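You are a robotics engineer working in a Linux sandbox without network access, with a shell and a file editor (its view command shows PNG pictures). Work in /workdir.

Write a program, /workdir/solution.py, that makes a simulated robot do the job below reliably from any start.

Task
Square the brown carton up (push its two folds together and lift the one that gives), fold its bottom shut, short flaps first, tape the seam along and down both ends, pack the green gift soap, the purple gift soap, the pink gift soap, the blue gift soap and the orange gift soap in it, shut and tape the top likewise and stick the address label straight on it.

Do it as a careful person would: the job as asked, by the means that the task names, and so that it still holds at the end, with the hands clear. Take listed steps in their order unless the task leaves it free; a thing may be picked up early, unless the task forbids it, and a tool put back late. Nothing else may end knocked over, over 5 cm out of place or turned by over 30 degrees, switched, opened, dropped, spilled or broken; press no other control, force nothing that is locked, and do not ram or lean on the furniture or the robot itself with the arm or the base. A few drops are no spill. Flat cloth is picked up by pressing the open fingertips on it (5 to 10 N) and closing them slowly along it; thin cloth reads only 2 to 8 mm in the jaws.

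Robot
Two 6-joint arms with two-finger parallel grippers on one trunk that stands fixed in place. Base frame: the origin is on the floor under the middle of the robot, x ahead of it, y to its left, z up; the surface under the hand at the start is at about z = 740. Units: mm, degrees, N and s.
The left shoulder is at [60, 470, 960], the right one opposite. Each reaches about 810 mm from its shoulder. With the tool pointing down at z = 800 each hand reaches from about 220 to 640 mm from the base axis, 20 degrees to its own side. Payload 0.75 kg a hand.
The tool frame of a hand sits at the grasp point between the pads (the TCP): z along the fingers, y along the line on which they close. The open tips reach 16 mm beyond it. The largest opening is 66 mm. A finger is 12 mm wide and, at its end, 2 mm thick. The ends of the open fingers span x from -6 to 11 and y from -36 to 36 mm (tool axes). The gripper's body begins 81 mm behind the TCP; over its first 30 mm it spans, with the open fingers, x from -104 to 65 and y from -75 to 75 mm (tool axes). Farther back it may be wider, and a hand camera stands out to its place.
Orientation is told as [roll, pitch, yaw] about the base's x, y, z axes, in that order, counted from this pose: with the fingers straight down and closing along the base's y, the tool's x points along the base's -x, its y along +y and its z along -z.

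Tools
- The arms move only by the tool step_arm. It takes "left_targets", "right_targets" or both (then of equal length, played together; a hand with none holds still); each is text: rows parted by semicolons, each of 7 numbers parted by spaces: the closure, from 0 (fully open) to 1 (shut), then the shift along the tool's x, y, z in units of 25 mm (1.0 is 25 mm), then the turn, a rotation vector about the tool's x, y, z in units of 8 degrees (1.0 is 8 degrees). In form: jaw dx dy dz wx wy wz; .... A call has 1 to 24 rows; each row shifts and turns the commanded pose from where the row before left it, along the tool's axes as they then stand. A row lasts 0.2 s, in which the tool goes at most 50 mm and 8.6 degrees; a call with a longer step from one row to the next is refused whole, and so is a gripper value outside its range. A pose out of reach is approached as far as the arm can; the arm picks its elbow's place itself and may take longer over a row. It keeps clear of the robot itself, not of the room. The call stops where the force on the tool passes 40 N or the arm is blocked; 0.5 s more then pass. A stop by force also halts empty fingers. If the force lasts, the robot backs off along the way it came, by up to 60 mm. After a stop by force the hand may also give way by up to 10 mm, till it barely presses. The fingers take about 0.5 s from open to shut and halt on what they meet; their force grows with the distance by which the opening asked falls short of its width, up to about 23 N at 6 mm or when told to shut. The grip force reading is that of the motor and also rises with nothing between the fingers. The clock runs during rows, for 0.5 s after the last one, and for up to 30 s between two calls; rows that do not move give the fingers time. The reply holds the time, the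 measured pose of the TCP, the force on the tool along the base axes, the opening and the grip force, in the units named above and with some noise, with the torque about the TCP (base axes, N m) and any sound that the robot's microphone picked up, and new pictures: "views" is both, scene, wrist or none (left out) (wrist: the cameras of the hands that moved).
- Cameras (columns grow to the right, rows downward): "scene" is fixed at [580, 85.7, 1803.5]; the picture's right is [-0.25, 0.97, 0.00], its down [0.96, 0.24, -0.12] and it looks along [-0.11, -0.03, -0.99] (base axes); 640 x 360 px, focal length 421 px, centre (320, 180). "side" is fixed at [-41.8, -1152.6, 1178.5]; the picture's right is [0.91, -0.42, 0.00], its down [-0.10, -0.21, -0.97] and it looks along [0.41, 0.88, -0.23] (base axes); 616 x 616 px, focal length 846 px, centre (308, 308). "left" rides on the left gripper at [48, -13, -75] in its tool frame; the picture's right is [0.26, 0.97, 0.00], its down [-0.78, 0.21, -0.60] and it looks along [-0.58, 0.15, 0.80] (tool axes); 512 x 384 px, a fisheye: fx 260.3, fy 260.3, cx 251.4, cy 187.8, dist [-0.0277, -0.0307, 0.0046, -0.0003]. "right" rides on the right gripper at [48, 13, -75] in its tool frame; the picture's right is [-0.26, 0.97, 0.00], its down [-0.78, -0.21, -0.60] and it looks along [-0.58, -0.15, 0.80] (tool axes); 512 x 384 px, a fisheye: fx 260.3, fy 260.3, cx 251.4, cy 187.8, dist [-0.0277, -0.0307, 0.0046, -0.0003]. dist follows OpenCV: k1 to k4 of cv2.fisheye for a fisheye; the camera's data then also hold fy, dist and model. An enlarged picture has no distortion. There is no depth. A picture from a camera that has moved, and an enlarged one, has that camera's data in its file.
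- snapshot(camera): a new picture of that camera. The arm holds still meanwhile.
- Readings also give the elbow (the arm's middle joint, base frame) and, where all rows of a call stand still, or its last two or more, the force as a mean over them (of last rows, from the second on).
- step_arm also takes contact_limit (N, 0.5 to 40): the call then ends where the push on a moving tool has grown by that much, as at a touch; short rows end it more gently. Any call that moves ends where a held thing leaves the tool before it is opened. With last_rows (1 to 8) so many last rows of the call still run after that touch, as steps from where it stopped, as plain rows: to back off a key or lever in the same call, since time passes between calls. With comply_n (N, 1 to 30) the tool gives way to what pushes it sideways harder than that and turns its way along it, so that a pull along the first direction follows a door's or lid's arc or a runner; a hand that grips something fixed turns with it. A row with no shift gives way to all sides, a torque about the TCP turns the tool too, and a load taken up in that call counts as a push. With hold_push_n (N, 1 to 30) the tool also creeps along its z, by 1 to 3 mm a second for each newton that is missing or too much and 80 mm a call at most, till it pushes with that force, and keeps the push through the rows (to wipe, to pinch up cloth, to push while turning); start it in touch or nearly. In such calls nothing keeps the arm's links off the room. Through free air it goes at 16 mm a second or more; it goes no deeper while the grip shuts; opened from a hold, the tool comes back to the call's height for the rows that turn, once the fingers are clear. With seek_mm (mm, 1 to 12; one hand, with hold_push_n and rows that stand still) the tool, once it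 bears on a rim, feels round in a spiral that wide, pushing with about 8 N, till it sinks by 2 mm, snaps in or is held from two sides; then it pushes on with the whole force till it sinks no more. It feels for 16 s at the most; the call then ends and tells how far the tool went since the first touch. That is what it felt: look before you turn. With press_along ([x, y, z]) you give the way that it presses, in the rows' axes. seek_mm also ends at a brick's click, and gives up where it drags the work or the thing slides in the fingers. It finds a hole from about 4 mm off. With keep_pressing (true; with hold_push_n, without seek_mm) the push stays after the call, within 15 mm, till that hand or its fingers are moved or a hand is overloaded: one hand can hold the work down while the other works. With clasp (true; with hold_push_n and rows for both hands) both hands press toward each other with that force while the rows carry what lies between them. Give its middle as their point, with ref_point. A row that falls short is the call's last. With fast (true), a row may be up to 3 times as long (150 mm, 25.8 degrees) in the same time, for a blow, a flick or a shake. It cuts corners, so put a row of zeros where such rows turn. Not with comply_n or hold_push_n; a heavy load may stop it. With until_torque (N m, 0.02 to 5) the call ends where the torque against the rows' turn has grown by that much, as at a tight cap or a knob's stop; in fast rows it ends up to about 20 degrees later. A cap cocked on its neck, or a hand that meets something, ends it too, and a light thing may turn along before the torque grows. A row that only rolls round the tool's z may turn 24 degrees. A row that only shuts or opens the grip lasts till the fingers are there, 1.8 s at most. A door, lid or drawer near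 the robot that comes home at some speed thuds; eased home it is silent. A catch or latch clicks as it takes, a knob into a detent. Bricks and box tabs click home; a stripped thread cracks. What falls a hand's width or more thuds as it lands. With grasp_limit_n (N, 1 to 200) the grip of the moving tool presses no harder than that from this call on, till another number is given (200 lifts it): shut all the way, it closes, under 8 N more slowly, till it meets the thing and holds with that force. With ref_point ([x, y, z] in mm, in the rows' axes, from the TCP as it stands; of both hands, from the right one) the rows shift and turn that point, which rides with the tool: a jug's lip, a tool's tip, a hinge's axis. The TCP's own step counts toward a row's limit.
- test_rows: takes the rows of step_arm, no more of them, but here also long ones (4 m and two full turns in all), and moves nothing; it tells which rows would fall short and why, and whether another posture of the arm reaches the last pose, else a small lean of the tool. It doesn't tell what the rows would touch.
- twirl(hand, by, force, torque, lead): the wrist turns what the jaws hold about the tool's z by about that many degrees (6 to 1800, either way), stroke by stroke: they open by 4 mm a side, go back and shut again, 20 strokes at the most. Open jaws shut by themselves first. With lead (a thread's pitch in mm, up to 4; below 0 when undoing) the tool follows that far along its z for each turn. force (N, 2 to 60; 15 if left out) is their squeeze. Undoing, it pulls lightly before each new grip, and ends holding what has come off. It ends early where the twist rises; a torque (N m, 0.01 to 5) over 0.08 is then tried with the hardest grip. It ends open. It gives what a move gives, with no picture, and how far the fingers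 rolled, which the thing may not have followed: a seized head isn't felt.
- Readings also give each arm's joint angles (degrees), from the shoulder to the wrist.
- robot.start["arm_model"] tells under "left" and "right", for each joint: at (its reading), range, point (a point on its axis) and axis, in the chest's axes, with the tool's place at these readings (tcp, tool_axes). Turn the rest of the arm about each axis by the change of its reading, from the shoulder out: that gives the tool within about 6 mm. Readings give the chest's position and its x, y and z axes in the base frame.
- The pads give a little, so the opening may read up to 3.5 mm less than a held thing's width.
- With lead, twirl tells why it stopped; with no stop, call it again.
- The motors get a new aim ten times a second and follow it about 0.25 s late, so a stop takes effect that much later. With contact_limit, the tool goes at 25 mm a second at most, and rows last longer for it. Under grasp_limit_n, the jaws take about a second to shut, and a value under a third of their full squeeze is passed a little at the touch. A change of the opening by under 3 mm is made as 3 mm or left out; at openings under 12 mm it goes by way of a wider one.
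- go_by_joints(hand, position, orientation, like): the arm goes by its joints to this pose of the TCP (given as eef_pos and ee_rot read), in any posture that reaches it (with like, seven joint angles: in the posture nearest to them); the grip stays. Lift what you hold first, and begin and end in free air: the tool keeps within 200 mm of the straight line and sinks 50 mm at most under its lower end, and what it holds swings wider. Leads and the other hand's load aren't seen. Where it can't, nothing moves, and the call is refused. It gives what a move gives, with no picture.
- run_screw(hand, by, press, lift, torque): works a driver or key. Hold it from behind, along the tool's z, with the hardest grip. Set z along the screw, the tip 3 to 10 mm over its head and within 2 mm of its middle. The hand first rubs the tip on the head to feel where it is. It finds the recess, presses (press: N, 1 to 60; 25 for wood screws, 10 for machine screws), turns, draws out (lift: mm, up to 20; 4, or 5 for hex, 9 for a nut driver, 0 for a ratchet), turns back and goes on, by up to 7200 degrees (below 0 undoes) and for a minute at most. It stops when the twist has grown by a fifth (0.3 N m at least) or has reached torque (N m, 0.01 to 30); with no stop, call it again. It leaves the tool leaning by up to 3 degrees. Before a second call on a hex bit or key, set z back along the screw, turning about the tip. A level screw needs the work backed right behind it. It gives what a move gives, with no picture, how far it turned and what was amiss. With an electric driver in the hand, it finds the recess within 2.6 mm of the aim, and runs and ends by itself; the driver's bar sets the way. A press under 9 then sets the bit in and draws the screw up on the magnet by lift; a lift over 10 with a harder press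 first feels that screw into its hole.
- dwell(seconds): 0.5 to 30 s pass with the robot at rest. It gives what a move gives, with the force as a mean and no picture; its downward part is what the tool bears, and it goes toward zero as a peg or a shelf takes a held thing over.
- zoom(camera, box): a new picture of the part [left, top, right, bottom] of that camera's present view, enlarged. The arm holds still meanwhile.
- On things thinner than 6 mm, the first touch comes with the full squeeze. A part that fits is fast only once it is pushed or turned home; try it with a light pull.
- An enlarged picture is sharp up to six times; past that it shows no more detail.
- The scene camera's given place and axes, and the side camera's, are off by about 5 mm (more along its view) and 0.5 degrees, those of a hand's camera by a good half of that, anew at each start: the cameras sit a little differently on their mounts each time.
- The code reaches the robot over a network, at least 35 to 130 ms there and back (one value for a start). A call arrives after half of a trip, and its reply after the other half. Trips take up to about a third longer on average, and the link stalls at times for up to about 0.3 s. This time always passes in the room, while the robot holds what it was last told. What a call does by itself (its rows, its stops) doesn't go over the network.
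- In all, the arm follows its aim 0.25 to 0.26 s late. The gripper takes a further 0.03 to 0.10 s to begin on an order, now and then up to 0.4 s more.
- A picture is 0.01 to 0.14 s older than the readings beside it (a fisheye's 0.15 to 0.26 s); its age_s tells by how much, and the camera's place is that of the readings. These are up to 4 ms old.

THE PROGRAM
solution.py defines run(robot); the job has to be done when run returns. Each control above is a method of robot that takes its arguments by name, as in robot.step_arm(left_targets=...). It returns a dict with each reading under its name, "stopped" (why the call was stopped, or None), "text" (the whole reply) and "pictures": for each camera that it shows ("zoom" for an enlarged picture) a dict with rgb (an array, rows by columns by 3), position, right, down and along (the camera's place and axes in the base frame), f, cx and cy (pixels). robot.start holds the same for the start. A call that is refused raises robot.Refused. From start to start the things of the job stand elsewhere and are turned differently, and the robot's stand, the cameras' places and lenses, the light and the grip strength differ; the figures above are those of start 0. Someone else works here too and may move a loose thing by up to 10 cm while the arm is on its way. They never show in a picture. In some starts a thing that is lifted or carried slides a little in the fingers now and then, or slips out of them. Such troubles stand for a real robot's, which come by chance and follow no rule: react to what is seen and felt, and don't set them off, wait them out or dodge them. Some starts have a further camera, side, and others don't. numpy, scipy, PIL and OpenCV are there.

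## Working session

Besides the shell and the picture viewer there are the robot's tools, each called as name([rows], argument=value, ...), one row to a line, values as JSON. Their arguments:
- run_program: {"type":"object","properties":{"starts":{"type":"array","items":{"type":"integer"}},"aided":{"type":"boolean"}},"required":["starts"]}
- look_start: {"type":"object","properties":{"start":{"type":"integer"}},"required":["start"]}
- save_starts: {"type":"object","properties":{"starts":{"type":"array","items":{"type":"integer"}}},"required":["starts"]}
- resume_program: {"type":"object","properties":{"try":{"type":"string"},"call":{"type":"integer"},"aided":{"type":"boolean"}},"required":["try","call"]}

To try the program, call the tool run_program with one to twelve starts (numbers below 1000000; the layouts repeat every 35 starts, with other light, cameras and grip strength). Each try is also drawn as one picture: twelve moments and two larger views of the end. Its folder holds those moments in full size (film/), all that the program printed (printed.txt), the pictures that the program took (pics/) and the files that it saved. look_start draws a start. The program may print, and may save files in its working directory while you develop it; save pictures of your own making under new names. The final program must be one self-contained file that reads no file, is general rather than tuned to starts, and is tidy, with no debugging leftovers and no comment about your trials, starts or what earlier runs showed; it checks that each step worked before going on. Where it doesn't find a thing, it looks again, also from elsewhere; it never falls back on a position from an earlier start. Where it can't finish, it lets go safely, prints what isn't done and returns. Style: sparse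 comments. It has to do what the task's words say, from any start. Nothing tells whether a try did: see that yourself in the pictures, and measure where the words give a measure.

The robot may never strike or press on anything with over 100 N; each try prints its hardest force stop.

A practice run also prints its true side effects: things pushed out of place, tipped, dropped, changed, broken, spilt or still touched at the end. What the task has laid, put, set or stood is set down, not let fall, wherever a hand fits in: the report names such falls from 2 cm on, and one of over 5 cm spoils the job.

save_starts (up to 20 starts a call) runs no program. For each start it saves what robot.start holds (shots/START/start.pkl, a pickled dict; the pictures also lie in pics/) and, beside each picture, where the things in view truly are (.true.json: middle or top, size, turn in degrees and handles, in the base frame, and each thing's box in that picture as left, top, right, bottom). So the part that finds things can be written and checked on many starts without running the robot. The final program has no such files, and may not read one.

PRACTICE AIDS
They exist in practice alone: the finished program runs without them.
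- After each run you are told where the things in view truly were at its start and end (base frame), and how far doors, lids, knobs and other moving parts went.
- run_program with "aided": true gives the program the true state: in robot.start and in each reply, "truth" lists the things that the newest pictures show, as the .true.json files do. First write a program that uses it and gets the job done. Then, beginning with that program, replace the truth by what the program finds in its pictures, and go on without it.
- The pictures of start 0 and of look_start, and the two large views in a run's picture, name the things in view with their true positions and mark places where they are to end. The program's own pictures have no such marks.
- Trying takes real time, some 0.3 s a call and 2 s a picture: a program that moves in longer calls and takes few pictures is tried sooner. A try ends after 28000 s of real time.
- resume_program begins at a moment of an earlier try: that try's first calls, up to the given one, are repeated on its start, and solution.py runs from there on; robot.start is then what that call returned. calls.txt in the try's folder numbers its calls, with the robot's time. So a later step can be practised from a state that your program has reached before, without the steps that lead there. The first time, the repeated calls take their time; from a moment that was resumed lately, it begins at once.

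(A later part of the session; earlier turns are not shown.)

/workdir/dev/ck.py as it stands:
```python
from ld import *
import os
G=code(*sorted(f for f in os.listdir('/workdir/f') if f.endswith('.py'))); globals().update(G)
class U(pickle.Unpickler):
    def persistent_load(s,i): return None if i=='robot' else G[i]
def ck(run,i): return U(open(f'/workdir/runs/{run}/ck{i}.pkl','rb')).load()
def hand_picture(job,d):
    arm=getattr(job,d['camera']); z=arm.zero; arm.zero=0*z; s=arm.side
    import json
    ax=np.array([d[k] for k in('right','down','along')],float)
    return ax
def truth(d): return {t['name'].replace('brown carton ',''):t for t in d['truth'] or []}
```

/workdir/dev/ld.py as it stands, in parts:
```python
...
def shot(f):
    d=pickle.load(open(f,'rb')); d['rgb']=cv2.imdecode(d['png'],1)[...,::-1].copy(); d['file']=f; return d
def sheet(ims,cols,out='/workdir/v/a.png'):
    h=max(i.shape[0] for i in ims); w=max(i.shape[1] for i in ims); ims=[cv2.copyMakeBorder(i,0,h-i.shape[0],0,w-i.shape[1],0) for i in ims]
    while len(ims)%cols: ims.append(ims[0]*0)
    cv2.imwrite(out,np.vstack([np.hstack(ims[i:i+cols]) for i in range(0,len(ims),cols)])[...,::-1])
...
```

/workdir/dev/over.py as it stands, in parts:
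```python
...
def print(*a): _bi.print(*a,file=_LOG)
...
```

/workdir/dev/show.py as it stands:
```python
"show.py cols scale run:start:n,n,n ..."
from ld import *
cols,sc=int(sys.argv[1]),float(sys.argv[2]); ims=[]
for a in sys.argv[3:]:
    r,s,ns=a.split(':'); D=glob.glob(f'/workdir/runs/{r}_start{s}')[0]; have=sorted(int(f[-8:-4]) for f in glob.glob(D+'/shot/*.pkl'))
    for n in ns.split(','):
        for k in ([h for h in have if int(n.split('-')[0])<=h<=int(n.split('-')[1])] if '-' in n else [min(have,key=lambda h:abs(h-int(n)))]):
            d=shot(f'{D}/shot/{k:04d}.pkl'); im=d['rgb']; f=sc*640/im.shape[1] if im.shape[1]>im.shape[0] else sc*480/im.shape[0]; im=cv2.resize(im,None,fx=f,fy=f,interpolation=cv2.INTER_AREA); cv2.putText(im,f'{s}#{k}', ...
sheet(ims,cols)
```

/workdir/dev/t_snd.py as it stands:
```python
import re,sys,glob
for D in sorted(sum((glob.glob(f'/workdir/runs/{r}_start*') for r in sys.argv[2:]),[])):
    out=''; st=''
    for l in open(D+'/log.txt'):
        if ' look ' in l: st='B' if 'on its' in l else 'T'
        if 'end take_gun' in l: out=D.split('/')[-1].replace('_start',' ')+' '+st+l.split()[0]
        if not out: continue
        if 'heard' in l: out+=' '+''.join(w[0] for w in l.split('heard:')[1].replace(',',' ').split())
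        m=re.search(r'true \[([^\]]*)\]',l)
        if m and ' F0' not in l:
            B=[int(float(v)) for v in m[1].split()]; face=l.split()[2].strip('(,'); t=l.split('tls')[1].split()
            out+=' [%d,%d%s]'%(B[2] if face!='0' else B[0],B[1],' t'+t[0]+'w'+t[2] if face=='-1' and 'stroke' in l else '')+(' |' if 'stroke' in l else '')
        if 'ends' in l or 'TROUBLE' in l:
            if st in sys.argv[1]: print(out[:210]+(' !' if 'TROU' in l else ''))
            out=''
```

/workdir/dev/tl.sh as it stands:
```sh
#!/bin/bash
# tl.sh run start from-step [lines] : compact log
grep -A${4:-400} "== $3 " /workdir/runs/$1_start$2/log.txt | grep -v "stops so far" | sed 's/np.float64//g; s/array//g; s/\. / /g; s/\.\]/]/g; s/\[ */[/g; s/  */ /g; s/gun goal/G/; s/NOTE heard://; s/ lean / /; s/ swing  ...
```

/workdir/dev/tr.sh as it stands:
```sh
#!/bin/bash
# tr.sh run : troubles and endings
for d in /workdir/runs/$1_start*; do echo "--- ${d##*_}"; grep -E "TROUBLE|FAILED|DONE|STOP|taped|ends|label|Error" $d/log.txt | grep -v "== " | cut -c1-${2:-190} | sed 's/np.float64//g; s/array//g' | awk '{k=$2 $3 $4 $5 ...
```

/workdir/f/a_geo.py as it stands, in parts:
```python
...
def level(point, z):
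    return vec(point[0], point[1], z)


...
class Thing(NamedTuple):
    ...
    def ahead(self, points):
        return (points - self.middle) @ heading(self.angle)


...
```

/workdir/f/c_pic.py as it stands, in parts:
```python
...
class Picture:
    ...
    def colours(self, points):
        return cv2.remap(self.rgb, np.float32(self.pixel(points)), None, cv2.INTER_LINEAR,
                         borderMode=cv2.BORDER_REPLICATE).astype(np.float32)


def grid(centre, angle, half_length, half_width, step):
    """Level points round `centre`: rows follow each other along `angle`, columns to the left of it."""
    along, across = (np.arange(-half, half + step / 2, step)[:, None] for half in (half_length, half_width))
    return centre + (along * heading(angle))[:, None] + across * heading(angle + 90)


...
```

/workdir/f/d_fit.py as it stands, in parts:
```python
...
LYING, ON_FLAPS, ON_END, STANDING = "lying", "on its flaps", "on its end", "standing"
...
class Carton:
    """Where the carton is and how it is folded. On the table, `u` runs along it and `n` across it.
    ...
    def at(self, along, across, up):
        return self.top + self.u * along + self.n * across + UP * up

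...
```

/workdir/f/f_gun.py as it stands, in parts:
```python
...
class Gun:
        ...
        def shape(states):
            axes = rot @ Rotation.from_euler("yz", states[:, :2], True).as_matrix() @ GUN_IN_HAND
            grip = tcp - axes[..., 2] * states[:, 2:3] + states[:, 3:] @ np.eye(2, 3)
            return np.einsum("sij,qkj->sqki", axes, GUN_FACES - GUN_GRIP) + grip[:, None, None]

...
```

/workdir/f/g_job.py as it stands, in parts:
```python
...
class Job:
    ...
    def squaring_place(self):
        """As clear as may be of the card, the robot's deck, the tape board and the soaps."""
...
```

```bash
cd /workdir && dev/tr.sh 132 170; dev/tl.sh 132 134 1 50 | grep -v "^#[0-9]* w" | cut -c1-170; cd dev; python3 t_snd.py B 132; python3 t_snd.py T 132
```

```text
--- start100
#43 label (([-58.,  -2.]), (1.4))
#315 ends {1, -1}
#331 taped 1.00
#771 ends {1, -1}
#788 taped 1.00
#789 label (([-1., -0.]), (1.4))
#826 label (([ 1., -0.]), (1.0))
#827 label (([ 1., -0.]), (1.0))
#845 label (([1., 1.]), (0.1))
#845 DONE t1415 real3121
--- start102
#43 label (([-73.,  17.]), (-1.2))
#430 ends {1, -1}
#446 taped 1.00
#964 ends {-1}
#1161 ends {-1}
#1273 ends {1, -1}
#1288 taped 1.00
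#1289 label (([ 0., -0.]), (-0.9))
#1327 label (([-1.,  0.]), (2.8))
#1328 label (([-1.,  0.]), (2.8))
#1346 label (([1., 1.]), (0.1))
#1346 DONE t1971 real4288
--- start134
#42 label (([-65., -52.]), (-0.8))
#137 TROUBLE the carton is caught or has slipped from under the finger ['square:1285', 'lift_fold_:2074', 'lift_fold:1378'] l[328.  -7. 741.] gap0.0 r[ 383. -236.  772.] 
#214 TROUBLE the carton is caught or has slipped from under the finger ['square:1285', 'lift_fold_:2074', 'lift_fold:1378'] l[327.  -6. 741.] gap0.0 r[ 385. -235.  772.] 
#375 FAILED Trouble('the carton is caught or has slipped from under the finger') ['attempt:1192', 'told:2040', 'square:1285', 'lift_fold_:2074', 'lift_fold:1378']
--- start138
#43 label (([ 29., 113.]), (0.7))
#356 ends {1, -1}
#373 taped 1.00
#796 ends {1, -1}
#813 taped 1.00
#814 label (([ 0., -0.]), (0.5))
#848 label (([-0.,  2.]), (-4.8))
#849 label (([-0.,  2.]), (-4.8))
#868 label (([0., 0.]), (0.1))
#868 DONE t1450 real3057
--- start77
#43 label (([-11.,  78.]), (0.1))
#310 ends {1, -1}
#327 taped 1.00
#756 ends {1, -1}
#772 taped 1.00
#773 label (([-0., -0.]), (0.1))
#809 label (([ 3., -1.]), (0.1))
#810 label (([ 3., -1.]), (0.1))
#827 label (([0., 0.]), (0.1))
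#827 DONE t1360 real2958
--- start78
#43 label (([-2., 35.]), (-1.2))
#324 ends {1, -1}
#339 taped 1.00
#812 ends {1, -1}
#828 taped 1.00
#829 label (([ 0., -0.]), (-1.0))
#865 label (([-4.,  4.]), (-4.7))
#866 label (([-4.,  4.]), (-4.7))
#883 label (([2., 3.]), (0.3))
#883 DONE t1416 real3088
--- start86
#43 label (([-62.,  47.]), (-0.6))
#322 ends {1, -1}
#338 taped 1.00
#504 TROUBLE the blue soap is not well in the jaws ['<lambda>:1181', 'pack:1698', 'put_soap:1709', 'take_soap:1743'] l[399. 325. 775.] gap0.0 r[ 300. -660. 1174.] gap36.4
#832 ends {1, -1}
#848 taped 1.00
#849 label (([0., 0.]), (-0.4))
#875 FORCE r 27 [ -5. -12.  24.] [  69.   32.  131. -150.   64. -110.] ['lay_label', 'grip', 'grip']
#884 label (([-1.,  0.]), (1.3))
#885 label (([-1.,  0.]), (1.3))
#903 label (([1., 1.]), (0.5))
#903 DONE t1457 real3106
--- start87
#42 label (([-22.,  52.]), (1.6))
#306 ends {1, -1}
#322 taped 1.00
#764 ends {1, -1}
#779 taped 1.00
#780 label (([ 1., -0.]), (1.5))
#817 label (([-1.,  0.]), (2.8))
#818 label (([-1.,  0.]), (2.8))
#835 label (([0., 1.]), (-0.0))
#835 DONE t1369 real2964
--- start89
#42 label (([51., 98.]), (-0.6))
#304 ends {1, -1}
#307 STOP stopped in row 5 (right hand): the force on the tool passed its limit at 40 N (t
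#307 TROUBLE stopped in row 5 (right hand): the force on the tool passed its limit at 40 N (the readings are from after the stop); the commanded pose is now the me ['tape
#371 TROUBLE the tape gun was not found ['tape:1478', 'find_gun:1255', 'find:650'] l[ 266.  569. 1111.] gap0.0 r[ 226. -664. 1113.] gap66.1
#398 TROUBLE the tape gun was not found ['tape:1478', 'find_gun:1255', 'find:650'] l[ 265.  568. 1112.] gap0.0 r[ 226. -666. 1114.] gap66.1
#428 FAILED Trouble('the tape gun was not found') ['attempt:1192', 'told:2040', 'tape:1478', 'find_gun:1255', 'find:650']
--- start94
#43 label (([-74.,  19.]), (-3.3))
#352 ends {1, -1}
#368 taped 1.00
#778 ends {1, -1}
#795 taped 1.00
#796 label (([-0.,  0.]), (-3.1))
#834 label (([ 1., -0.]), (-0.1))
#835 label (([ 1., -0.]), (-0.1))
#853 label (([0., 0.]), (0.1))
#853 DONE t1427 real3059
--- start96
#43 label (([-27.,  88.]), (1.1))
#348 ends {1, -1}
#365 taped 1.00
#786 ends {1, -1}
#802 taped 1.00
#803 label (([-0.,  0.]), (1.2))
#838 label (([-7.,  2.]), (0.5))
#839 label (([-7.,  2.]), (0.5))
#858 label (([0., 0.]), (0.0))
#858 DONE t1430 real3044
--- start98
#42 label (([  47., -115.]), (3.0))
#318 ends {1, -1}
#335 taped 1.00
#608 TROUBLE a flap is not in the jaws ['fold_top:1783', 'spread:1650', 'splay:1673'] l[464. -39. 874.] gap0.0 r[ 301. -122.  875.] gap2.4
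#629 TROUBLE a flap is not in the jaws ['fold_top:1783', 'spread:1650', 'splay:1673'] l[464. -38. 879.] gap0.0 r[ 302. -122.  873.] gap2.4
#673 FAILED Trouble('a flap is not in the jaws') ['attempt:1192', 'told:2040', 'fold_top:1783', 'spread:1650', 'splay:1673']
#46 == 1 square the carton t82 real174
#63 look lying [436 28 8 2 0 0 0 0] moved [2 -2 -1] true-est [-0.1 -5.3 -1.1] w? b[? 0 0 0] t[? -0 ? -0]
#99 felt left 22.5/3 19.8/5 19.0/6 17.9/4 14.7/4 14.5/4 12.9/4 10.0/5 9.2/7 9.1/9 9.0/8 8.9/10 8.9/11
#107 end pin lz741
#108 look lying [439 27 8 2 0 0 0 0] moved [3 -1 0] true-est [-0.1 -6.1 -1.1] w? b[? 0 -0 0] t[? -0 0 -0]
#127 felt right 16.0/5 14.0/4 12.7/5 11.3/5 9.8/5 9.0/5 6.8/4 4.6/6 3.9/5 2.5/7 2.4/9 2.5/16
#136 FORCE r 28 [-9 -25 -9] [32 17 105 33 50 7] ['square', 'lift_fold_', 'lift_fold']
#137 lift dip49 15/0.8 17/0.5/3,1 17/0.5/0,-1 17/0.5/-3,-0 20/2.1/11,9 25/7.3/33,12
#137 TROUBLE the carton is caught or has slipped from under the finger ['square:1285', 'lift_fold_:2074', 'lift_fold:1378'] l[328 -7 741] gap0.0 r[383
#141 NOTE left hand : row 1 (row 1: the arm would meet the robot's body; short by 5.0 mm and 0.0 degrees)
#142 NOTE left hand : row 1 (row 1: the arm would meet the robot's body; short by 21.0 mm and 0.0 degrees)
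#149 look lying [440 35 9 14 0 3 2 -8] moved [1 8 1] true-est [-0.5 -5.7 2.3] w17 b[1 0 -0 -1] t[? ? ? ?]
#163 look lying [436 30 8 2 0 0 0 0] moved [2 0 -1] true-est [0.7 -5 -1.1] w? b[? 0 0 -1] t[? -0 ? -0]
#190 end pin lz741
#191 look lying [436 31 9 2 0 0 0 0] moved [1 0 0] true-est [-0.1 -5.4 -1.1] w? b[? 0 -0 -1] t[? -0 0 -0]
#204 felt right 14.6/4 13.1/4 11.4/4 10.2/5 9.3/5 7.7/4 4.7/4 3.9/4 2.5/6 2.5/11
#214 lift dip49 15/0.8 16/0.5/2,1 18/0.7/-2,1 18/0.7/-3,1 20/2.3/10,8 25/7.3/30,12
#214 TROUBLE the carton is caught or has slipped from under the finger ['square:1285', 'lift_fold_:2074', 'lift_fold:1378'] l[327 -6 741] gap0.0 r[385
#218 NOTE left hand : row 2 (row 2: the arm would meet the robot's body; short by 13.0 mm and 0.0 degrees)
#219 NOTE left hand : row 1 (row 1: the arm would meet the robot's body; short by 13.0 mm and 0.0 degrees)
#226 look lying [438 38 9 4 3 2 1 0] moved [1 8 1] true-est [0.4 -4.9 6.6] w10 b[-0 0 0 -1] t[? ? ? ?]
#240 look lying [436 30 8 2 0 0 0 0] moved [2 -1 -1] true-est [0.8 -5.1 -1.1] w? b[? 0 0 -1] t[? -0 ? -0]
#264 end pin lz741
#265 look lying [437 30 8 2 0 0 0 0] moved [1 0 0] true-est [0.6 -5.3 -1.1] w? b[? 0 -0 -1] t[? -0 0 -0]
#282 felt right 16.3/5 14.5/5 12.4/5 11.8/4 9.3/5 8.3/4 7.3/5 5.0/5 3.9/5 2.6/4 2.5/8 2.3/16
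#290 lift dip48 15/0.8 16/0.8/2,0 17/0.8/-3,-1 17/0.8/-4,-0 18/2.6/10,8 24/7.8/31,12
#290 TROUBLE the carton is caught or has slipped from under the finger ['square:1285', 'lift_fold_:2074', 'lift_fold:1378'] l[329 -8 741] gap0.0 r[384
#294 NOTE left hand : row 1 (row 1: the arm would meet the robot's body; short by 6.0 mm and 0.0 degrees)
#295 NOTE left hand : row 1 (row 1: the arm would meet the robot's body; short by 21.0 mm and 0.0 degrees)
#302 look lying [440 38 9 13 0 5 3 -9] moved [2 8 1] true-est [-0.1 -6.3 2.5] w16 b[1 0 -0 -1] t[? ? ? ?]
#318 look lying [436 29 9 2 0 0 0 0] moved [2 -2 0] true-est [0.3 -5.1 -1.1] w? b[? 0 0 -1] t[? -0 ? -0]
#342 end pin lz741
#343 look lying [437 29 9 2 0 0 0 0] moved [1 0 0] true-est [-0.1 -5.6 -0.6] w? b[? 0 -0 -1] t[? -0 0 -0]
#359 felt right 16.2/4 14.1/5 12.5/5 11.4/5 10.0/5 8.7/4 6.5/4 5.3/6 3.2/5 2.4/7 2.4/14
#367 lift dip48 17/0.7 17/0.5/1,1 18/0.5/-3,-0 18/0.5/-4,0 18/2.6/8,7 25/7.8/31,11
#367 TROUBLE the carton is caught or has slipped from under the finger ['square:1285', 'lift_fold_:2074', 'lift_fold:1378'] l[329 -8 741] gap0.0 r[384
#371 NOTE left hand : row 2 (row 2: the arm would meet the robot's body; short by 13.0 mm and 0.0 degrees)
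#372 NOTE left hand : row 1 (row 1: the arm would meet the robot's body; short by 14.0 mm and 0.0 degrees)
#375 FAILED Trouble('the carton is caught or has slipped from under the finger') ['attempt:1192', 'told:2040', 'square:1285', 'lift_fold_:2074', 'lift
132 100 B#248 [-53,-1] r r [-10,0 t-49w1] | r r [-94,-8] rr rr [20,-7] | [22,-10] r r [93,3] | r [-23,0] r [-66,-6] | s
132 102 B#262 [-51,3] r r [-17,-2 t-47w-1] | r [-86,-1] rr rr [27,-6] | [29,-2] [28,16] r r [99,13] | r [-24,-10] [-24,11] [-23,9] r r [-24,10] [-25,7] r [-66,2] | s
132 138 B#289 [-53,-5] r r [-8,-4 t-47w-6] | r r [-93,2] rrr rr [29,-6] | [33,-11] r r [99,-3] | r [-21,2] r [-61,3] | s
132 77 B#245 [-50,1] r r [-4,3 t-47w-3] | r r [-96,-2] rr rr [18,4] | r [18,7] r r [100,6] | r [-21,-4] r [-65,-4] | s
132 78 B#260 [-51,5] r r [-6,4 t-51w-2] | r r [-98,5] rr rr [19,2] | [20,1] r r [94,3] | r [-15,-2] r [-59,-2] | s
132 86 B#254 [-51,0] r r [-11,-3 t-49w-2] | r [-95,0] rr rr [25,-3] | [29,-2] r r [101,6] | r [-25,-5] r [-65,-1] |
132 87 B#242 [-48,1] r r [-5,0 t-48w-2] | r [-101,1] rr rr [17,3] | [20,6] r rr [94,9] | r [-14,-2] r r [-57,-4] | s
132 89 B#240 [-50,-2] r r [-7,-1 t-46w-5] | r [-101,0] rr rr [23,6] | [27,1] r r [93,7] | r [-23,-1] r [-65,3] | s
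132 94 B#255 r [-46,4] r r [15,3 t-54w-1] | r [-85,5] rr rr [22,-2] | [23,-6] [32,15] [32,6] r r [98,2] | r [-8,-1] r r [-53,-6] | s
132 96 B#267 [-52,3] r r [-10,-3 t-47w-2] | r [-91,4] r rr [19,9] | r [20,9] r r [96,7] | r [-12,5] [-15,-8] r [-60,-4] | s
132 98 B#251 [-53,1] r r [-9,2 t-50w-2] | r [-98,0] rr rr [18,3] | [20,-1] r r [93,5] | r [-20,1] r [-62,-4] | s
132 100 T#688 r [-53,-12] [-52,1] sr r [-19,1 t-48w-1] | r r r [-91,-2] rr rr [23,0] | [27,-4] r r [100,2] | r [-23,3] rsr [-62,4] | s
132 102 T#808 r [-52,-3] sr s r [-47,0] sr r [-15,-2 t-46w0] | r r r [-88,2] rr rr [23,-5] | [24,0] [28,13] r r [101,8] | r [-24,-7] [-23,8] [-22,8] r sr sr [-21,6] r sr [-63,8] | s
132 102 T#1009 r [-52,-1] sr r [-13,-5 t-45w1] | r r [-91,-5] rr rr [20,-4] | [20,-9] [32,7] r r [105,4] | r [-22,-7] [-22,7] sr sr [-22,10] [-21,5] r sr sr [-22,6] r sr [-62,3] | s
132 102 T#1206 r r [-53,2] rsr r [-11,-7 t-47w0] | r r r [-91,0] r rrr [21,1] | [22,-7] r r [94,2] | r [-21,-4] r sr [-63,0] | s
132 138 T#729 r [-52,-2] sr r [-13,-2 t-44w-1] | r r [-95,1] r rr [22,-6] | [24,-1] r r [101,5] | r [-24,-3] r sr [-66,-3] | s
132 77 T#671 r [-52,3] sr s r [-56,1] rsr r [-16,-3 t-44w2] | r [-100,-1] rr rr [18,1] | [21,-3] r r [100,2] | r [-21,2] r sr [-61,0] | s
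132 78 T#694 r [-54,-1] sr r [-12,1 t-47w1] | r [-91,1] rr rr [23,0] | [24,0] r r [99,-3] | r [-21,-1] [-16,-18] r [-18,-17] [-17,-7] r sr [-59,-7] | s
132 86 T#735 r [-50,0] sr r [-10,2 t-45w0] | r [-93,0] rr rr [26,2] | [27,-2] r r [100,-2] | r [-20,-7] [-25,6] r sr [-66,1] | s
132 87 T#663 r [-48,-1] sr r [-5,3 t-46w-1] | r [-94,4] rr rr [23,0] | [23,-1] r r [97,5] | r [-15,4] [-17,-6] [-14,-3] r rsr [-57,-4] | rs
132 94 T#712 rsr sr [-43,0] r r [11,10 t-52w-3] | r [-92,2] rr rr [24,0] | [25,1] r r [98,12] | r [-12,3] r rsr [-52,-1] | r s
132 96 T#719 r [-48,-1] sr r [-6,0 t-46w-2] | r [-96,2] rr rr [16,2] | [20,-1] r r [97,8] | r r [-19,-3] rr sr [-62,-10] | s
```

```bash
cd /workdir && dev/tl.sh 132 89 5 200 | awk -F'[# ]' '$2>=296 && $2<=372' | cut -c1-190; echo; dev/tl.sh 132 98 13 60 | cut -c1-170;  cd dev; python3 show.py 3 .75 132:89:300,308,309 132:98:570,592,609
```

```text
#296  rip
#299 see 1 [4 10 0 1 2] 0.50 goal [127 -6 -18] [122 -2 -18] F6 g24.1 true [127 -1 -23] [4 11 -2] tls 51 16 3
#300  rip
#302 stroke (1, -16, -60, 2) True 2 goal [126 4 -62] [125 7 -60] F6 g24.5 true [127 3 -65] [5 13 -1] tls 52 15 3
#303  snap
#303 FORCE r 27 [-5 26 -8] [90 41 65 -77 68 43] ['run_tape', 'cut', 'roll']
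#304 ends {1, -1}
#307 STOP stopped in row 5 (right hand): the force on the tool passed its limit at 40 N (t
#307 FORCE r 4 [-2 -3 -2] [93 46 56 -72 71 40] ['put_gun', 'leave', 'glide']
#307 TROUBLE stopped in row 5 (right hand): the force on the tool passed its limit at 40 N (the readings are from after the stop); the commanded pose 
#309 w? b[? 93 90 90] t[? 0 1 ?]
#310 gap 23.4 N 33.2 lag [-1.5 -1.3 -2.8]
#339 felt right 112.8/-6 110.5/-2 107.9/-0 104.1/-0 100.5/1 95.1/0 90.9/0 86.6/0 83.2/0 79.2/1 76.4/1 71.2/-1 67.6/-0 61.3/-0 59.9/0 56.2/1 52.9/1 48.
#345 look on its [543 -50 89 85 69 81 47 1] moved [122 -69 38] true-est [-38.8 32.3 -1 ] 24 w? b[? 93 90 90] t[? 0 1 ?]
#365 look on its [485 -50 89 84 70 83 50 1] moved [65 -62 36] true-est [0.7 15.5 3.5] -28 w? b[90 92 90 90] t[? 1 1 1]
#371 TROUBLE the tape gun was not found ['tape:1478', 'find_gun:1255', 'find:650'] l[266 569 1111] gap0.0 r[226 -664 1113] gap66.1

#531 == 13 pack the orange soap t919 real1822
#538 glance (([-1., 1]), -1)
#545 gap 49.6 N 16.1 lag [-0.9 -1.1 1.5]
#559 look standi [408 26 87 92 -4 0 -2 -30] moved [0 0 0] true-est [0.5 1.3 -1 ] 2 w? b[? 90 90 90] t[? 1 -29 -4]
#559 == 14 spread its flaps t963 real1889
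#579 look standi [408 25 87 92 -4 -1 -2 -28] moved [0 -1 0] true-est [0.8 1.5 -1 ] 3 w88 b[90 ? 90 90] t[0 1 -27 -19]
#579 == 15 move it back t1003 real1965
#588 gap 2.4 N 32.8 lag [-0.2 1.3 -1.7]
#592 followed 3 l at [71 -55 38] lag [6 -1 -2] push [5 1 -4]
#597 look standi [420 -102 48 92 -4 -1 3 -26] moved [10 3 2] true-est [1.8 0.3 -1 ] 2 w88 b[90 ? ? 90] t[-1 1 -27 -19]
#597 == 16 fold the top t1037 real2035
#608 TROUBLE a flap is not in the jaws ['fold_top:1783', 'spread:1650', 'splay:1673'] l[464 -39 874] gap0.0 r[301 -122 875] gap2.4
#610 w88 b[90 ? ? 90] t[-1 1 -26 -24]
#616 look standi [420 -101 48 92 -3 -2 3 -26] moved [0 2 0] true-est [2.5 0.1 -1 ] 2 w88 b[? ? ? 90] t[-1 1 -26 -19]
#629 TROUBLE a flap is not in the jaws ['fold_top:1783', 'spread:1650', 'splay:1673'] l[464 -38 879] gap0.0 r[302 -122 873] gap2.4
#631 w88 b[90 ? ? 90] t[-1 1 -26 -23]
#637 look standi [421 -101 48 92 -4 -2 2 -25] moved [1 -1 0] true-est [1.8 0.7 -1 ] 2 w88 b[? ? ? 90] t[-1 1 -26 -19]
#648 TROUBLE a flap is not in the jaws ['fold_top:1783', 'spread:1650', 'splay:1673'] l[463 -37 871] gap0.0 r[301 -122 873] gap2.4
#650 w88 b[90 ? ? 90] t[-1 1 -26 -25]
#656 look standi [421 -101 48 92 -3 -2 3 -25] moved [0 0 0] true-est [2 0.7 -1 ] 2 w88 b[? ? ? 90] t[-1 1 -26 -19]
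#668 TROUBLE a flap is not in the jaws ['fold_top:1783', 'spread:1650', 'splay:1673'] l[461 -37 869] gap0.0 r[302 -122 873] gap2.4
#670 w88 b[90 ? ? 90] t[-1 1 -25 -25]
#673 FAILED Trouble('a flap is not in the jaws') ['attempt:1192', 'told:2040', 'fold_top:1783', 'spread:1650', 'splay:1673']
#675 w88 b[90 ? 90 90] t[-1 1 -25 -19]
```

View /workdir/v/a.png

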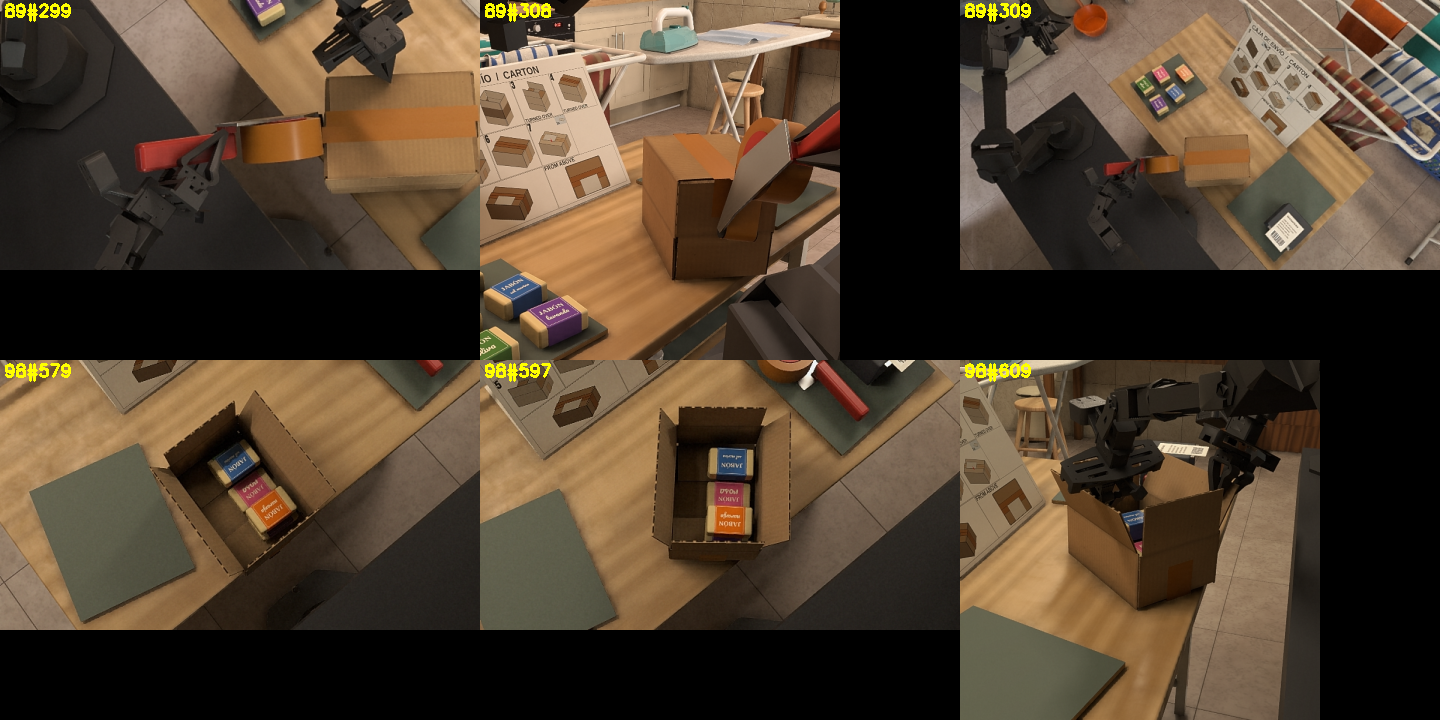

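```bash
cd /workdir && grep -H "FORCE.*\(leave\|cut\|carry\|bring\)" runs/1[23]*_start*/log.txt | sed 's/runs.//; s/.log.txt//; s/\. / /g; s/  */ /g' | awk '$4>=30 || $4<10' | cut -c1-130 | tail -30; cat > dev/t_flap.py <<'E'
import re,glob,sys
for D in sorted(sum((glob.glob(f'/workdir/runs/{r}_start*') for r in sys.argv[1:]),[])):
    out=[]; step=0
    for l in open(D+'/log.txt'):
        m=re.match(r'#\d+ == (\d+)',l)
        if m: step=int(m[1])
        if ' look stand' in l and step in (7,8,13,14,15):
            e=re.search(r'\[([^\]]*)\]',l)[1].split(); t=l.split('t[')[-1].strip(']\n').split()
            out.append(f'{step}: {e[6]}({t[3]}) {e[7]}({t[2]})')
    if out: print(D.split('start')[1],' | '.join(out))
E
python3 dev/t_flap.py 130 132
```

```text
132_start89:#307 FORCE r 4 [-2 -3 -2.] [ 93 46 56 -72 71 40.] ['put_gun', 'leave', 'glide']
39 8: -3(-4) -29(-27) | 13: -3(-4) -30(-27) | 14: -19(-16) -30(-27) | 15: -18(-16) -30(-27)
43 8: -4(-4) -30(-28) | 13: -5(-4) -30(-28) | 14: -21(-19) -29(-27) | 15: -20(-19) -29(-27)
46 8: -6(-4) -30(-28) | 13: 0(1) -30(-28) | 14: -16(-18) -30(-27) | 15: -20(-18) -29(-27)
53 8: 4(-4) -26(-27) | 13: 3(-4) -29(-27) | 14: -20(-17) -29(-27) | 15: -20(-17) -30(-27)
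55 8: -5(-4) -31(-28) | 13: -4(-4) -31(-28) | 14: -20(-19) -29(-27) | 15: -19(-19) -27(-27)
57 8: -5(-4) -32(-29) | 13: -5(-4) -32(?) | 13: -5(-4) -32(-28) | 14: -21(-19) -29(-27) | 15: -21(-19) -25(-27)
58 8: 4(-4) -30(-28) | 13: -4(-3) -31(-28) | 14: -17(-16) -30(-27) | 15: -17(-16) -27(-27)
63 7: -3(1) -1(-1) | 8: -7(-4) -27(-28) | 13: -5(-4) -31(-28) | 14: -21(-18) -30(-27) | 15: -22(-18) -26(-27)
65 8: 4(-4) -30(-29) | 13: 4(-4) -30(-29) | 14: -21(-18) -26(-27) | 15: -22(-18) -26(-27)
100 8: -6(-4) -31(-29) | 13: -6(-4) -30(-29) | 14: -21(-19) -27(-27) | 15: -22(-19) -26(-27)
102 7: 2(1) -1(-1) | 8: 3(-4) -29(-27) | 13: 3(-4) -28(-27) | 14: -21(-18) -29(-26) | 15: -20(-18) -26(-26)
138 8: -5(-4) -32(-28) | 13: -4(-4) -29(-28) | 14: -21(-20) -30(-27) | 15: -21(-20) -31(-27)
77 8: 3(-4) -31(-28) | 13: 1(4) -29(-28) | 14: -18(-19) -27(-27) | 15: -18(-19) -27(-27)
78 8: -4(-4) -30(-29) | 13: -5(-4) -31(-29) | 14: -20(-19) -29(-27) | 15: -21(-19) -29(-27)
86 8: -1(-4) -27(-27) | 13: -1(-4) -29(-27) | 14: -1(-17) -30(-27) | 15: -3(-17) -30(-27)
87 8: -6(-4) -28(-29) | 13: -6(-4) -28(-29) | 14: -21(-19) -26(-27) | 15: -21(-19) -28(-27)
94 8: -6(-4) -31(-28) | 13: -7(-4) -30(-28) | 14: -19(-19) -28(-27) | 15: -21(-19) -27(-27)
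96 8: -5(-4) -29(-28) | 13: -4(-4) -29(-28) | 14: -20(-19) -26(-27) | 15: -20(-19) -26(-27)
98 7: -1(1) -4(-1) | 8: -2(-4) -30(-29) | 13: -2(-4) -30(-29) | 14: -2(-19) -28(-27) | 15: 3(-19) -26(-27)
```

```bash
cd /workdir && grep -h "bounds" runs/*_start{134,99,64,29}/log.txt 2>/dev/null | sed 's/.*bounds//'; cd dev; cat > t_cg.py <<'E'
from ck import *
ims=[]
for r,n in (('132_start134',108),('130_start99',98)):
    d=shot(f'/workdir/runs/{r}/shot/{n:04d}.pkl'); m=d['meta']; p=Picture(d,m['error']); c=Carton(LYING,m['state'],m['state'][2],2)
    _,_,j=ck(r,1); g=grid(level(c.at(-75,120,0),742),c.angle,50,260,.4); im=p.colours(g).astype(np.uint8)
    a=j.rig.card.ahead(g); im[(np.abs(a)<.25)&((np.arange(im.shape[1])//8%4==0)[None])]=(0,255,255); ims.append(im)
sheet(ims,1)
E
python3 t_cg.py
```

```text
 212 -275 183 Thing(middle=array([572. , -82.2, 740. ]), angle=np.float64(9.0)) n 10
 210 -279 185 Thing(middle=array([574. , -83.1, 740. ]), angle=np.float64(8.0)) n 9
 210 -279 185 Thing(middle=array([574. , -83.3, 740. ]), angle=np.float64(8.0)) n 9
 210 -279 184 Thing(middle=array([574. , -83.7, 740. ]), angle=np.float64(8.0)) n 9
 210 -278 184 Thing(middle=array([574. , -83.1, 740. ]), angle=np.float64(8.0)) n 9
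 212 -279 185 Thing(middle=array([574. , -82.7, 740. ]), angle=np.float64(8.0)) n 9
 212 -278 185 Thing(middle=array([574. , -82.7, 740. ]), angle=np.float64(8.0)) n 9
 212 -278 185 Thing(middle=array([576. , -82.6, 740. ]), angle=np.float64(8.0)) n 9
 212 -278 185 Thing(middle=array([574. , -82.5, 740. ]), angle=np.float64(8.0)) n 9
```

View /workdir/v/a.png

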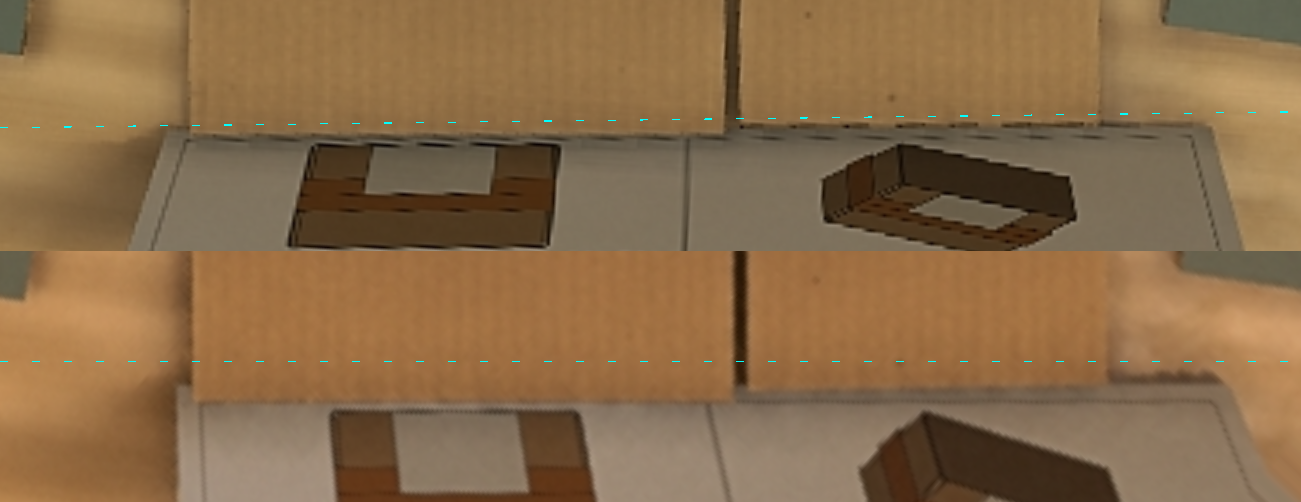

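```bash
cd /workdir; cd dev; cat > t_sq.py <<'E'
from ck import *
seen={}
for r in sorted(glob.glob('/workdir/runs/1[23]*_start*')):
    if not os.path.exists(r+'/ck1.pkl'): continue
    try: n,off,j=ck(r.split('/')[-1],1)
    except Exception as e: continue
    s=int(r.split('start')[1]); flat=j.squaring_place(); b=j.rig.card.ahead(flat.corners).max()
    L=[l.split()[2] for l in open(r+'/log.txt') if ' lift ' in l]
    if flat.at(-22,-121,0)[0]<346: print(s%35,r.split('/')[-1],flat.state[:3],'tip %.0f beyond %.0f'%(flat.at(-22,-121,0)[0],b),j.rig.card.middle[0],j.rig.card.angle,L)
E
python3 t_sq.py | sort -n
```

```text
1 126_start36 [456.  -11.6   0. ] tip 335 beyond -3 584.0 1.0 ['dip43']
3 126_start38 [452.   95.4  -2. ] tip 330 beyond -40 610.0 -2.0 ['dip42']
15 124_start50 [466.   20.9   0. ] tip 345 beyond -4 592.0 0.0 ['dip45']
16 124_start51 [450.  123.6   2. ] tip 330 beyond -2 578.0 2.0 ['dip46']
16 132_start86 [450.  124.1   2. ] tip 330 beyond 4 572.0 2.0 ['dip45']
18 128_start53 [454.  73.   0.] tip 333 beyond -5 584.0 1.0 ['dip45']
18 130_start53 [454.   72.6   0. ] tip 333 beyond -5 584.0 1.0 ['dip46']
24 132_start94 [462.   92.3   0. ] tip 341 beyond -4 588.0 0.0 ['dip43']
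25 124_start60 [452.  115.7   0. ] tip 331 beyond -2 576.0 0.0 ['dip48']
27 124_start97 [452.  -28.8   0. ] tip 331 beyond 2 572.0 0.0 ['dip47']
27 126_start97 [452.  -28.3   0. ] tip 331 beyond 2 572.0 0.0 ['dip43']
29 124_start99 [440.   26.4   8. ] tip 323 beyond 5 574.0 8.0 ['dip54', 'dip54', 'dip53', 'dip53']
29 126_start99 [440.   25.6   8. ] tip 323 beyond 4 574.0 8.0 ['dip46']
29 128_start99 [440.   25.6   8. ] tip 323 beyond 5 574.0 8.0 ['dip51', 'dip50', 'dip46', 'dip45']
29 130_start99 [440.   26.5   8. ] tip 323 beyond 5 574.0 8.0 ['dip44', 'dip43', 'dip50', 'dip48']
29 132_start134 [434.   30.3   9. ] tip 318 beyond 3 572.0 9.0 ['dip49', 'dip49', 'dip48', 'dip48']
30 130_start65 [466.   76.5   0. ] tip 345 beyond -4 592.0 0.0 ['dip41']
32 120_start67 [450.  86.  -8.] tip 327 beyond 3 556.0 -8.0 ['dip49']
32 126_start67 [448.   87.8  -8. ] tip 325 beyond 3 554.0 -8.0 ['dip48']
32 132_start102 [444.   88.7  -8. ] tip 321 beyond 3 550.0 -8.0 ['dip46']
34 124_start69 [426.   68.9   9. ] tip 310 beyond 4 566.0 9.0 ['dip53', 'dip58', 'dip54', 'dip53']
34 125_start69 [426.   68.9   9. ] tip 310 beyond 4 566.0 9.0 []
34 126_start69 [428.   69.2   9. ] tip 312 beyond 4 568.0 9.0 ['dip61', 'dip64', 'dip51']
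34 127_start69 [428.   69.2   9. ] tip 312 beyond 4 568.0 9.0 ['dip43']
34 128_start69 [426.   69.7   9. ] tip 310 beyond 4 566.0 9.0 ['dip43']
```

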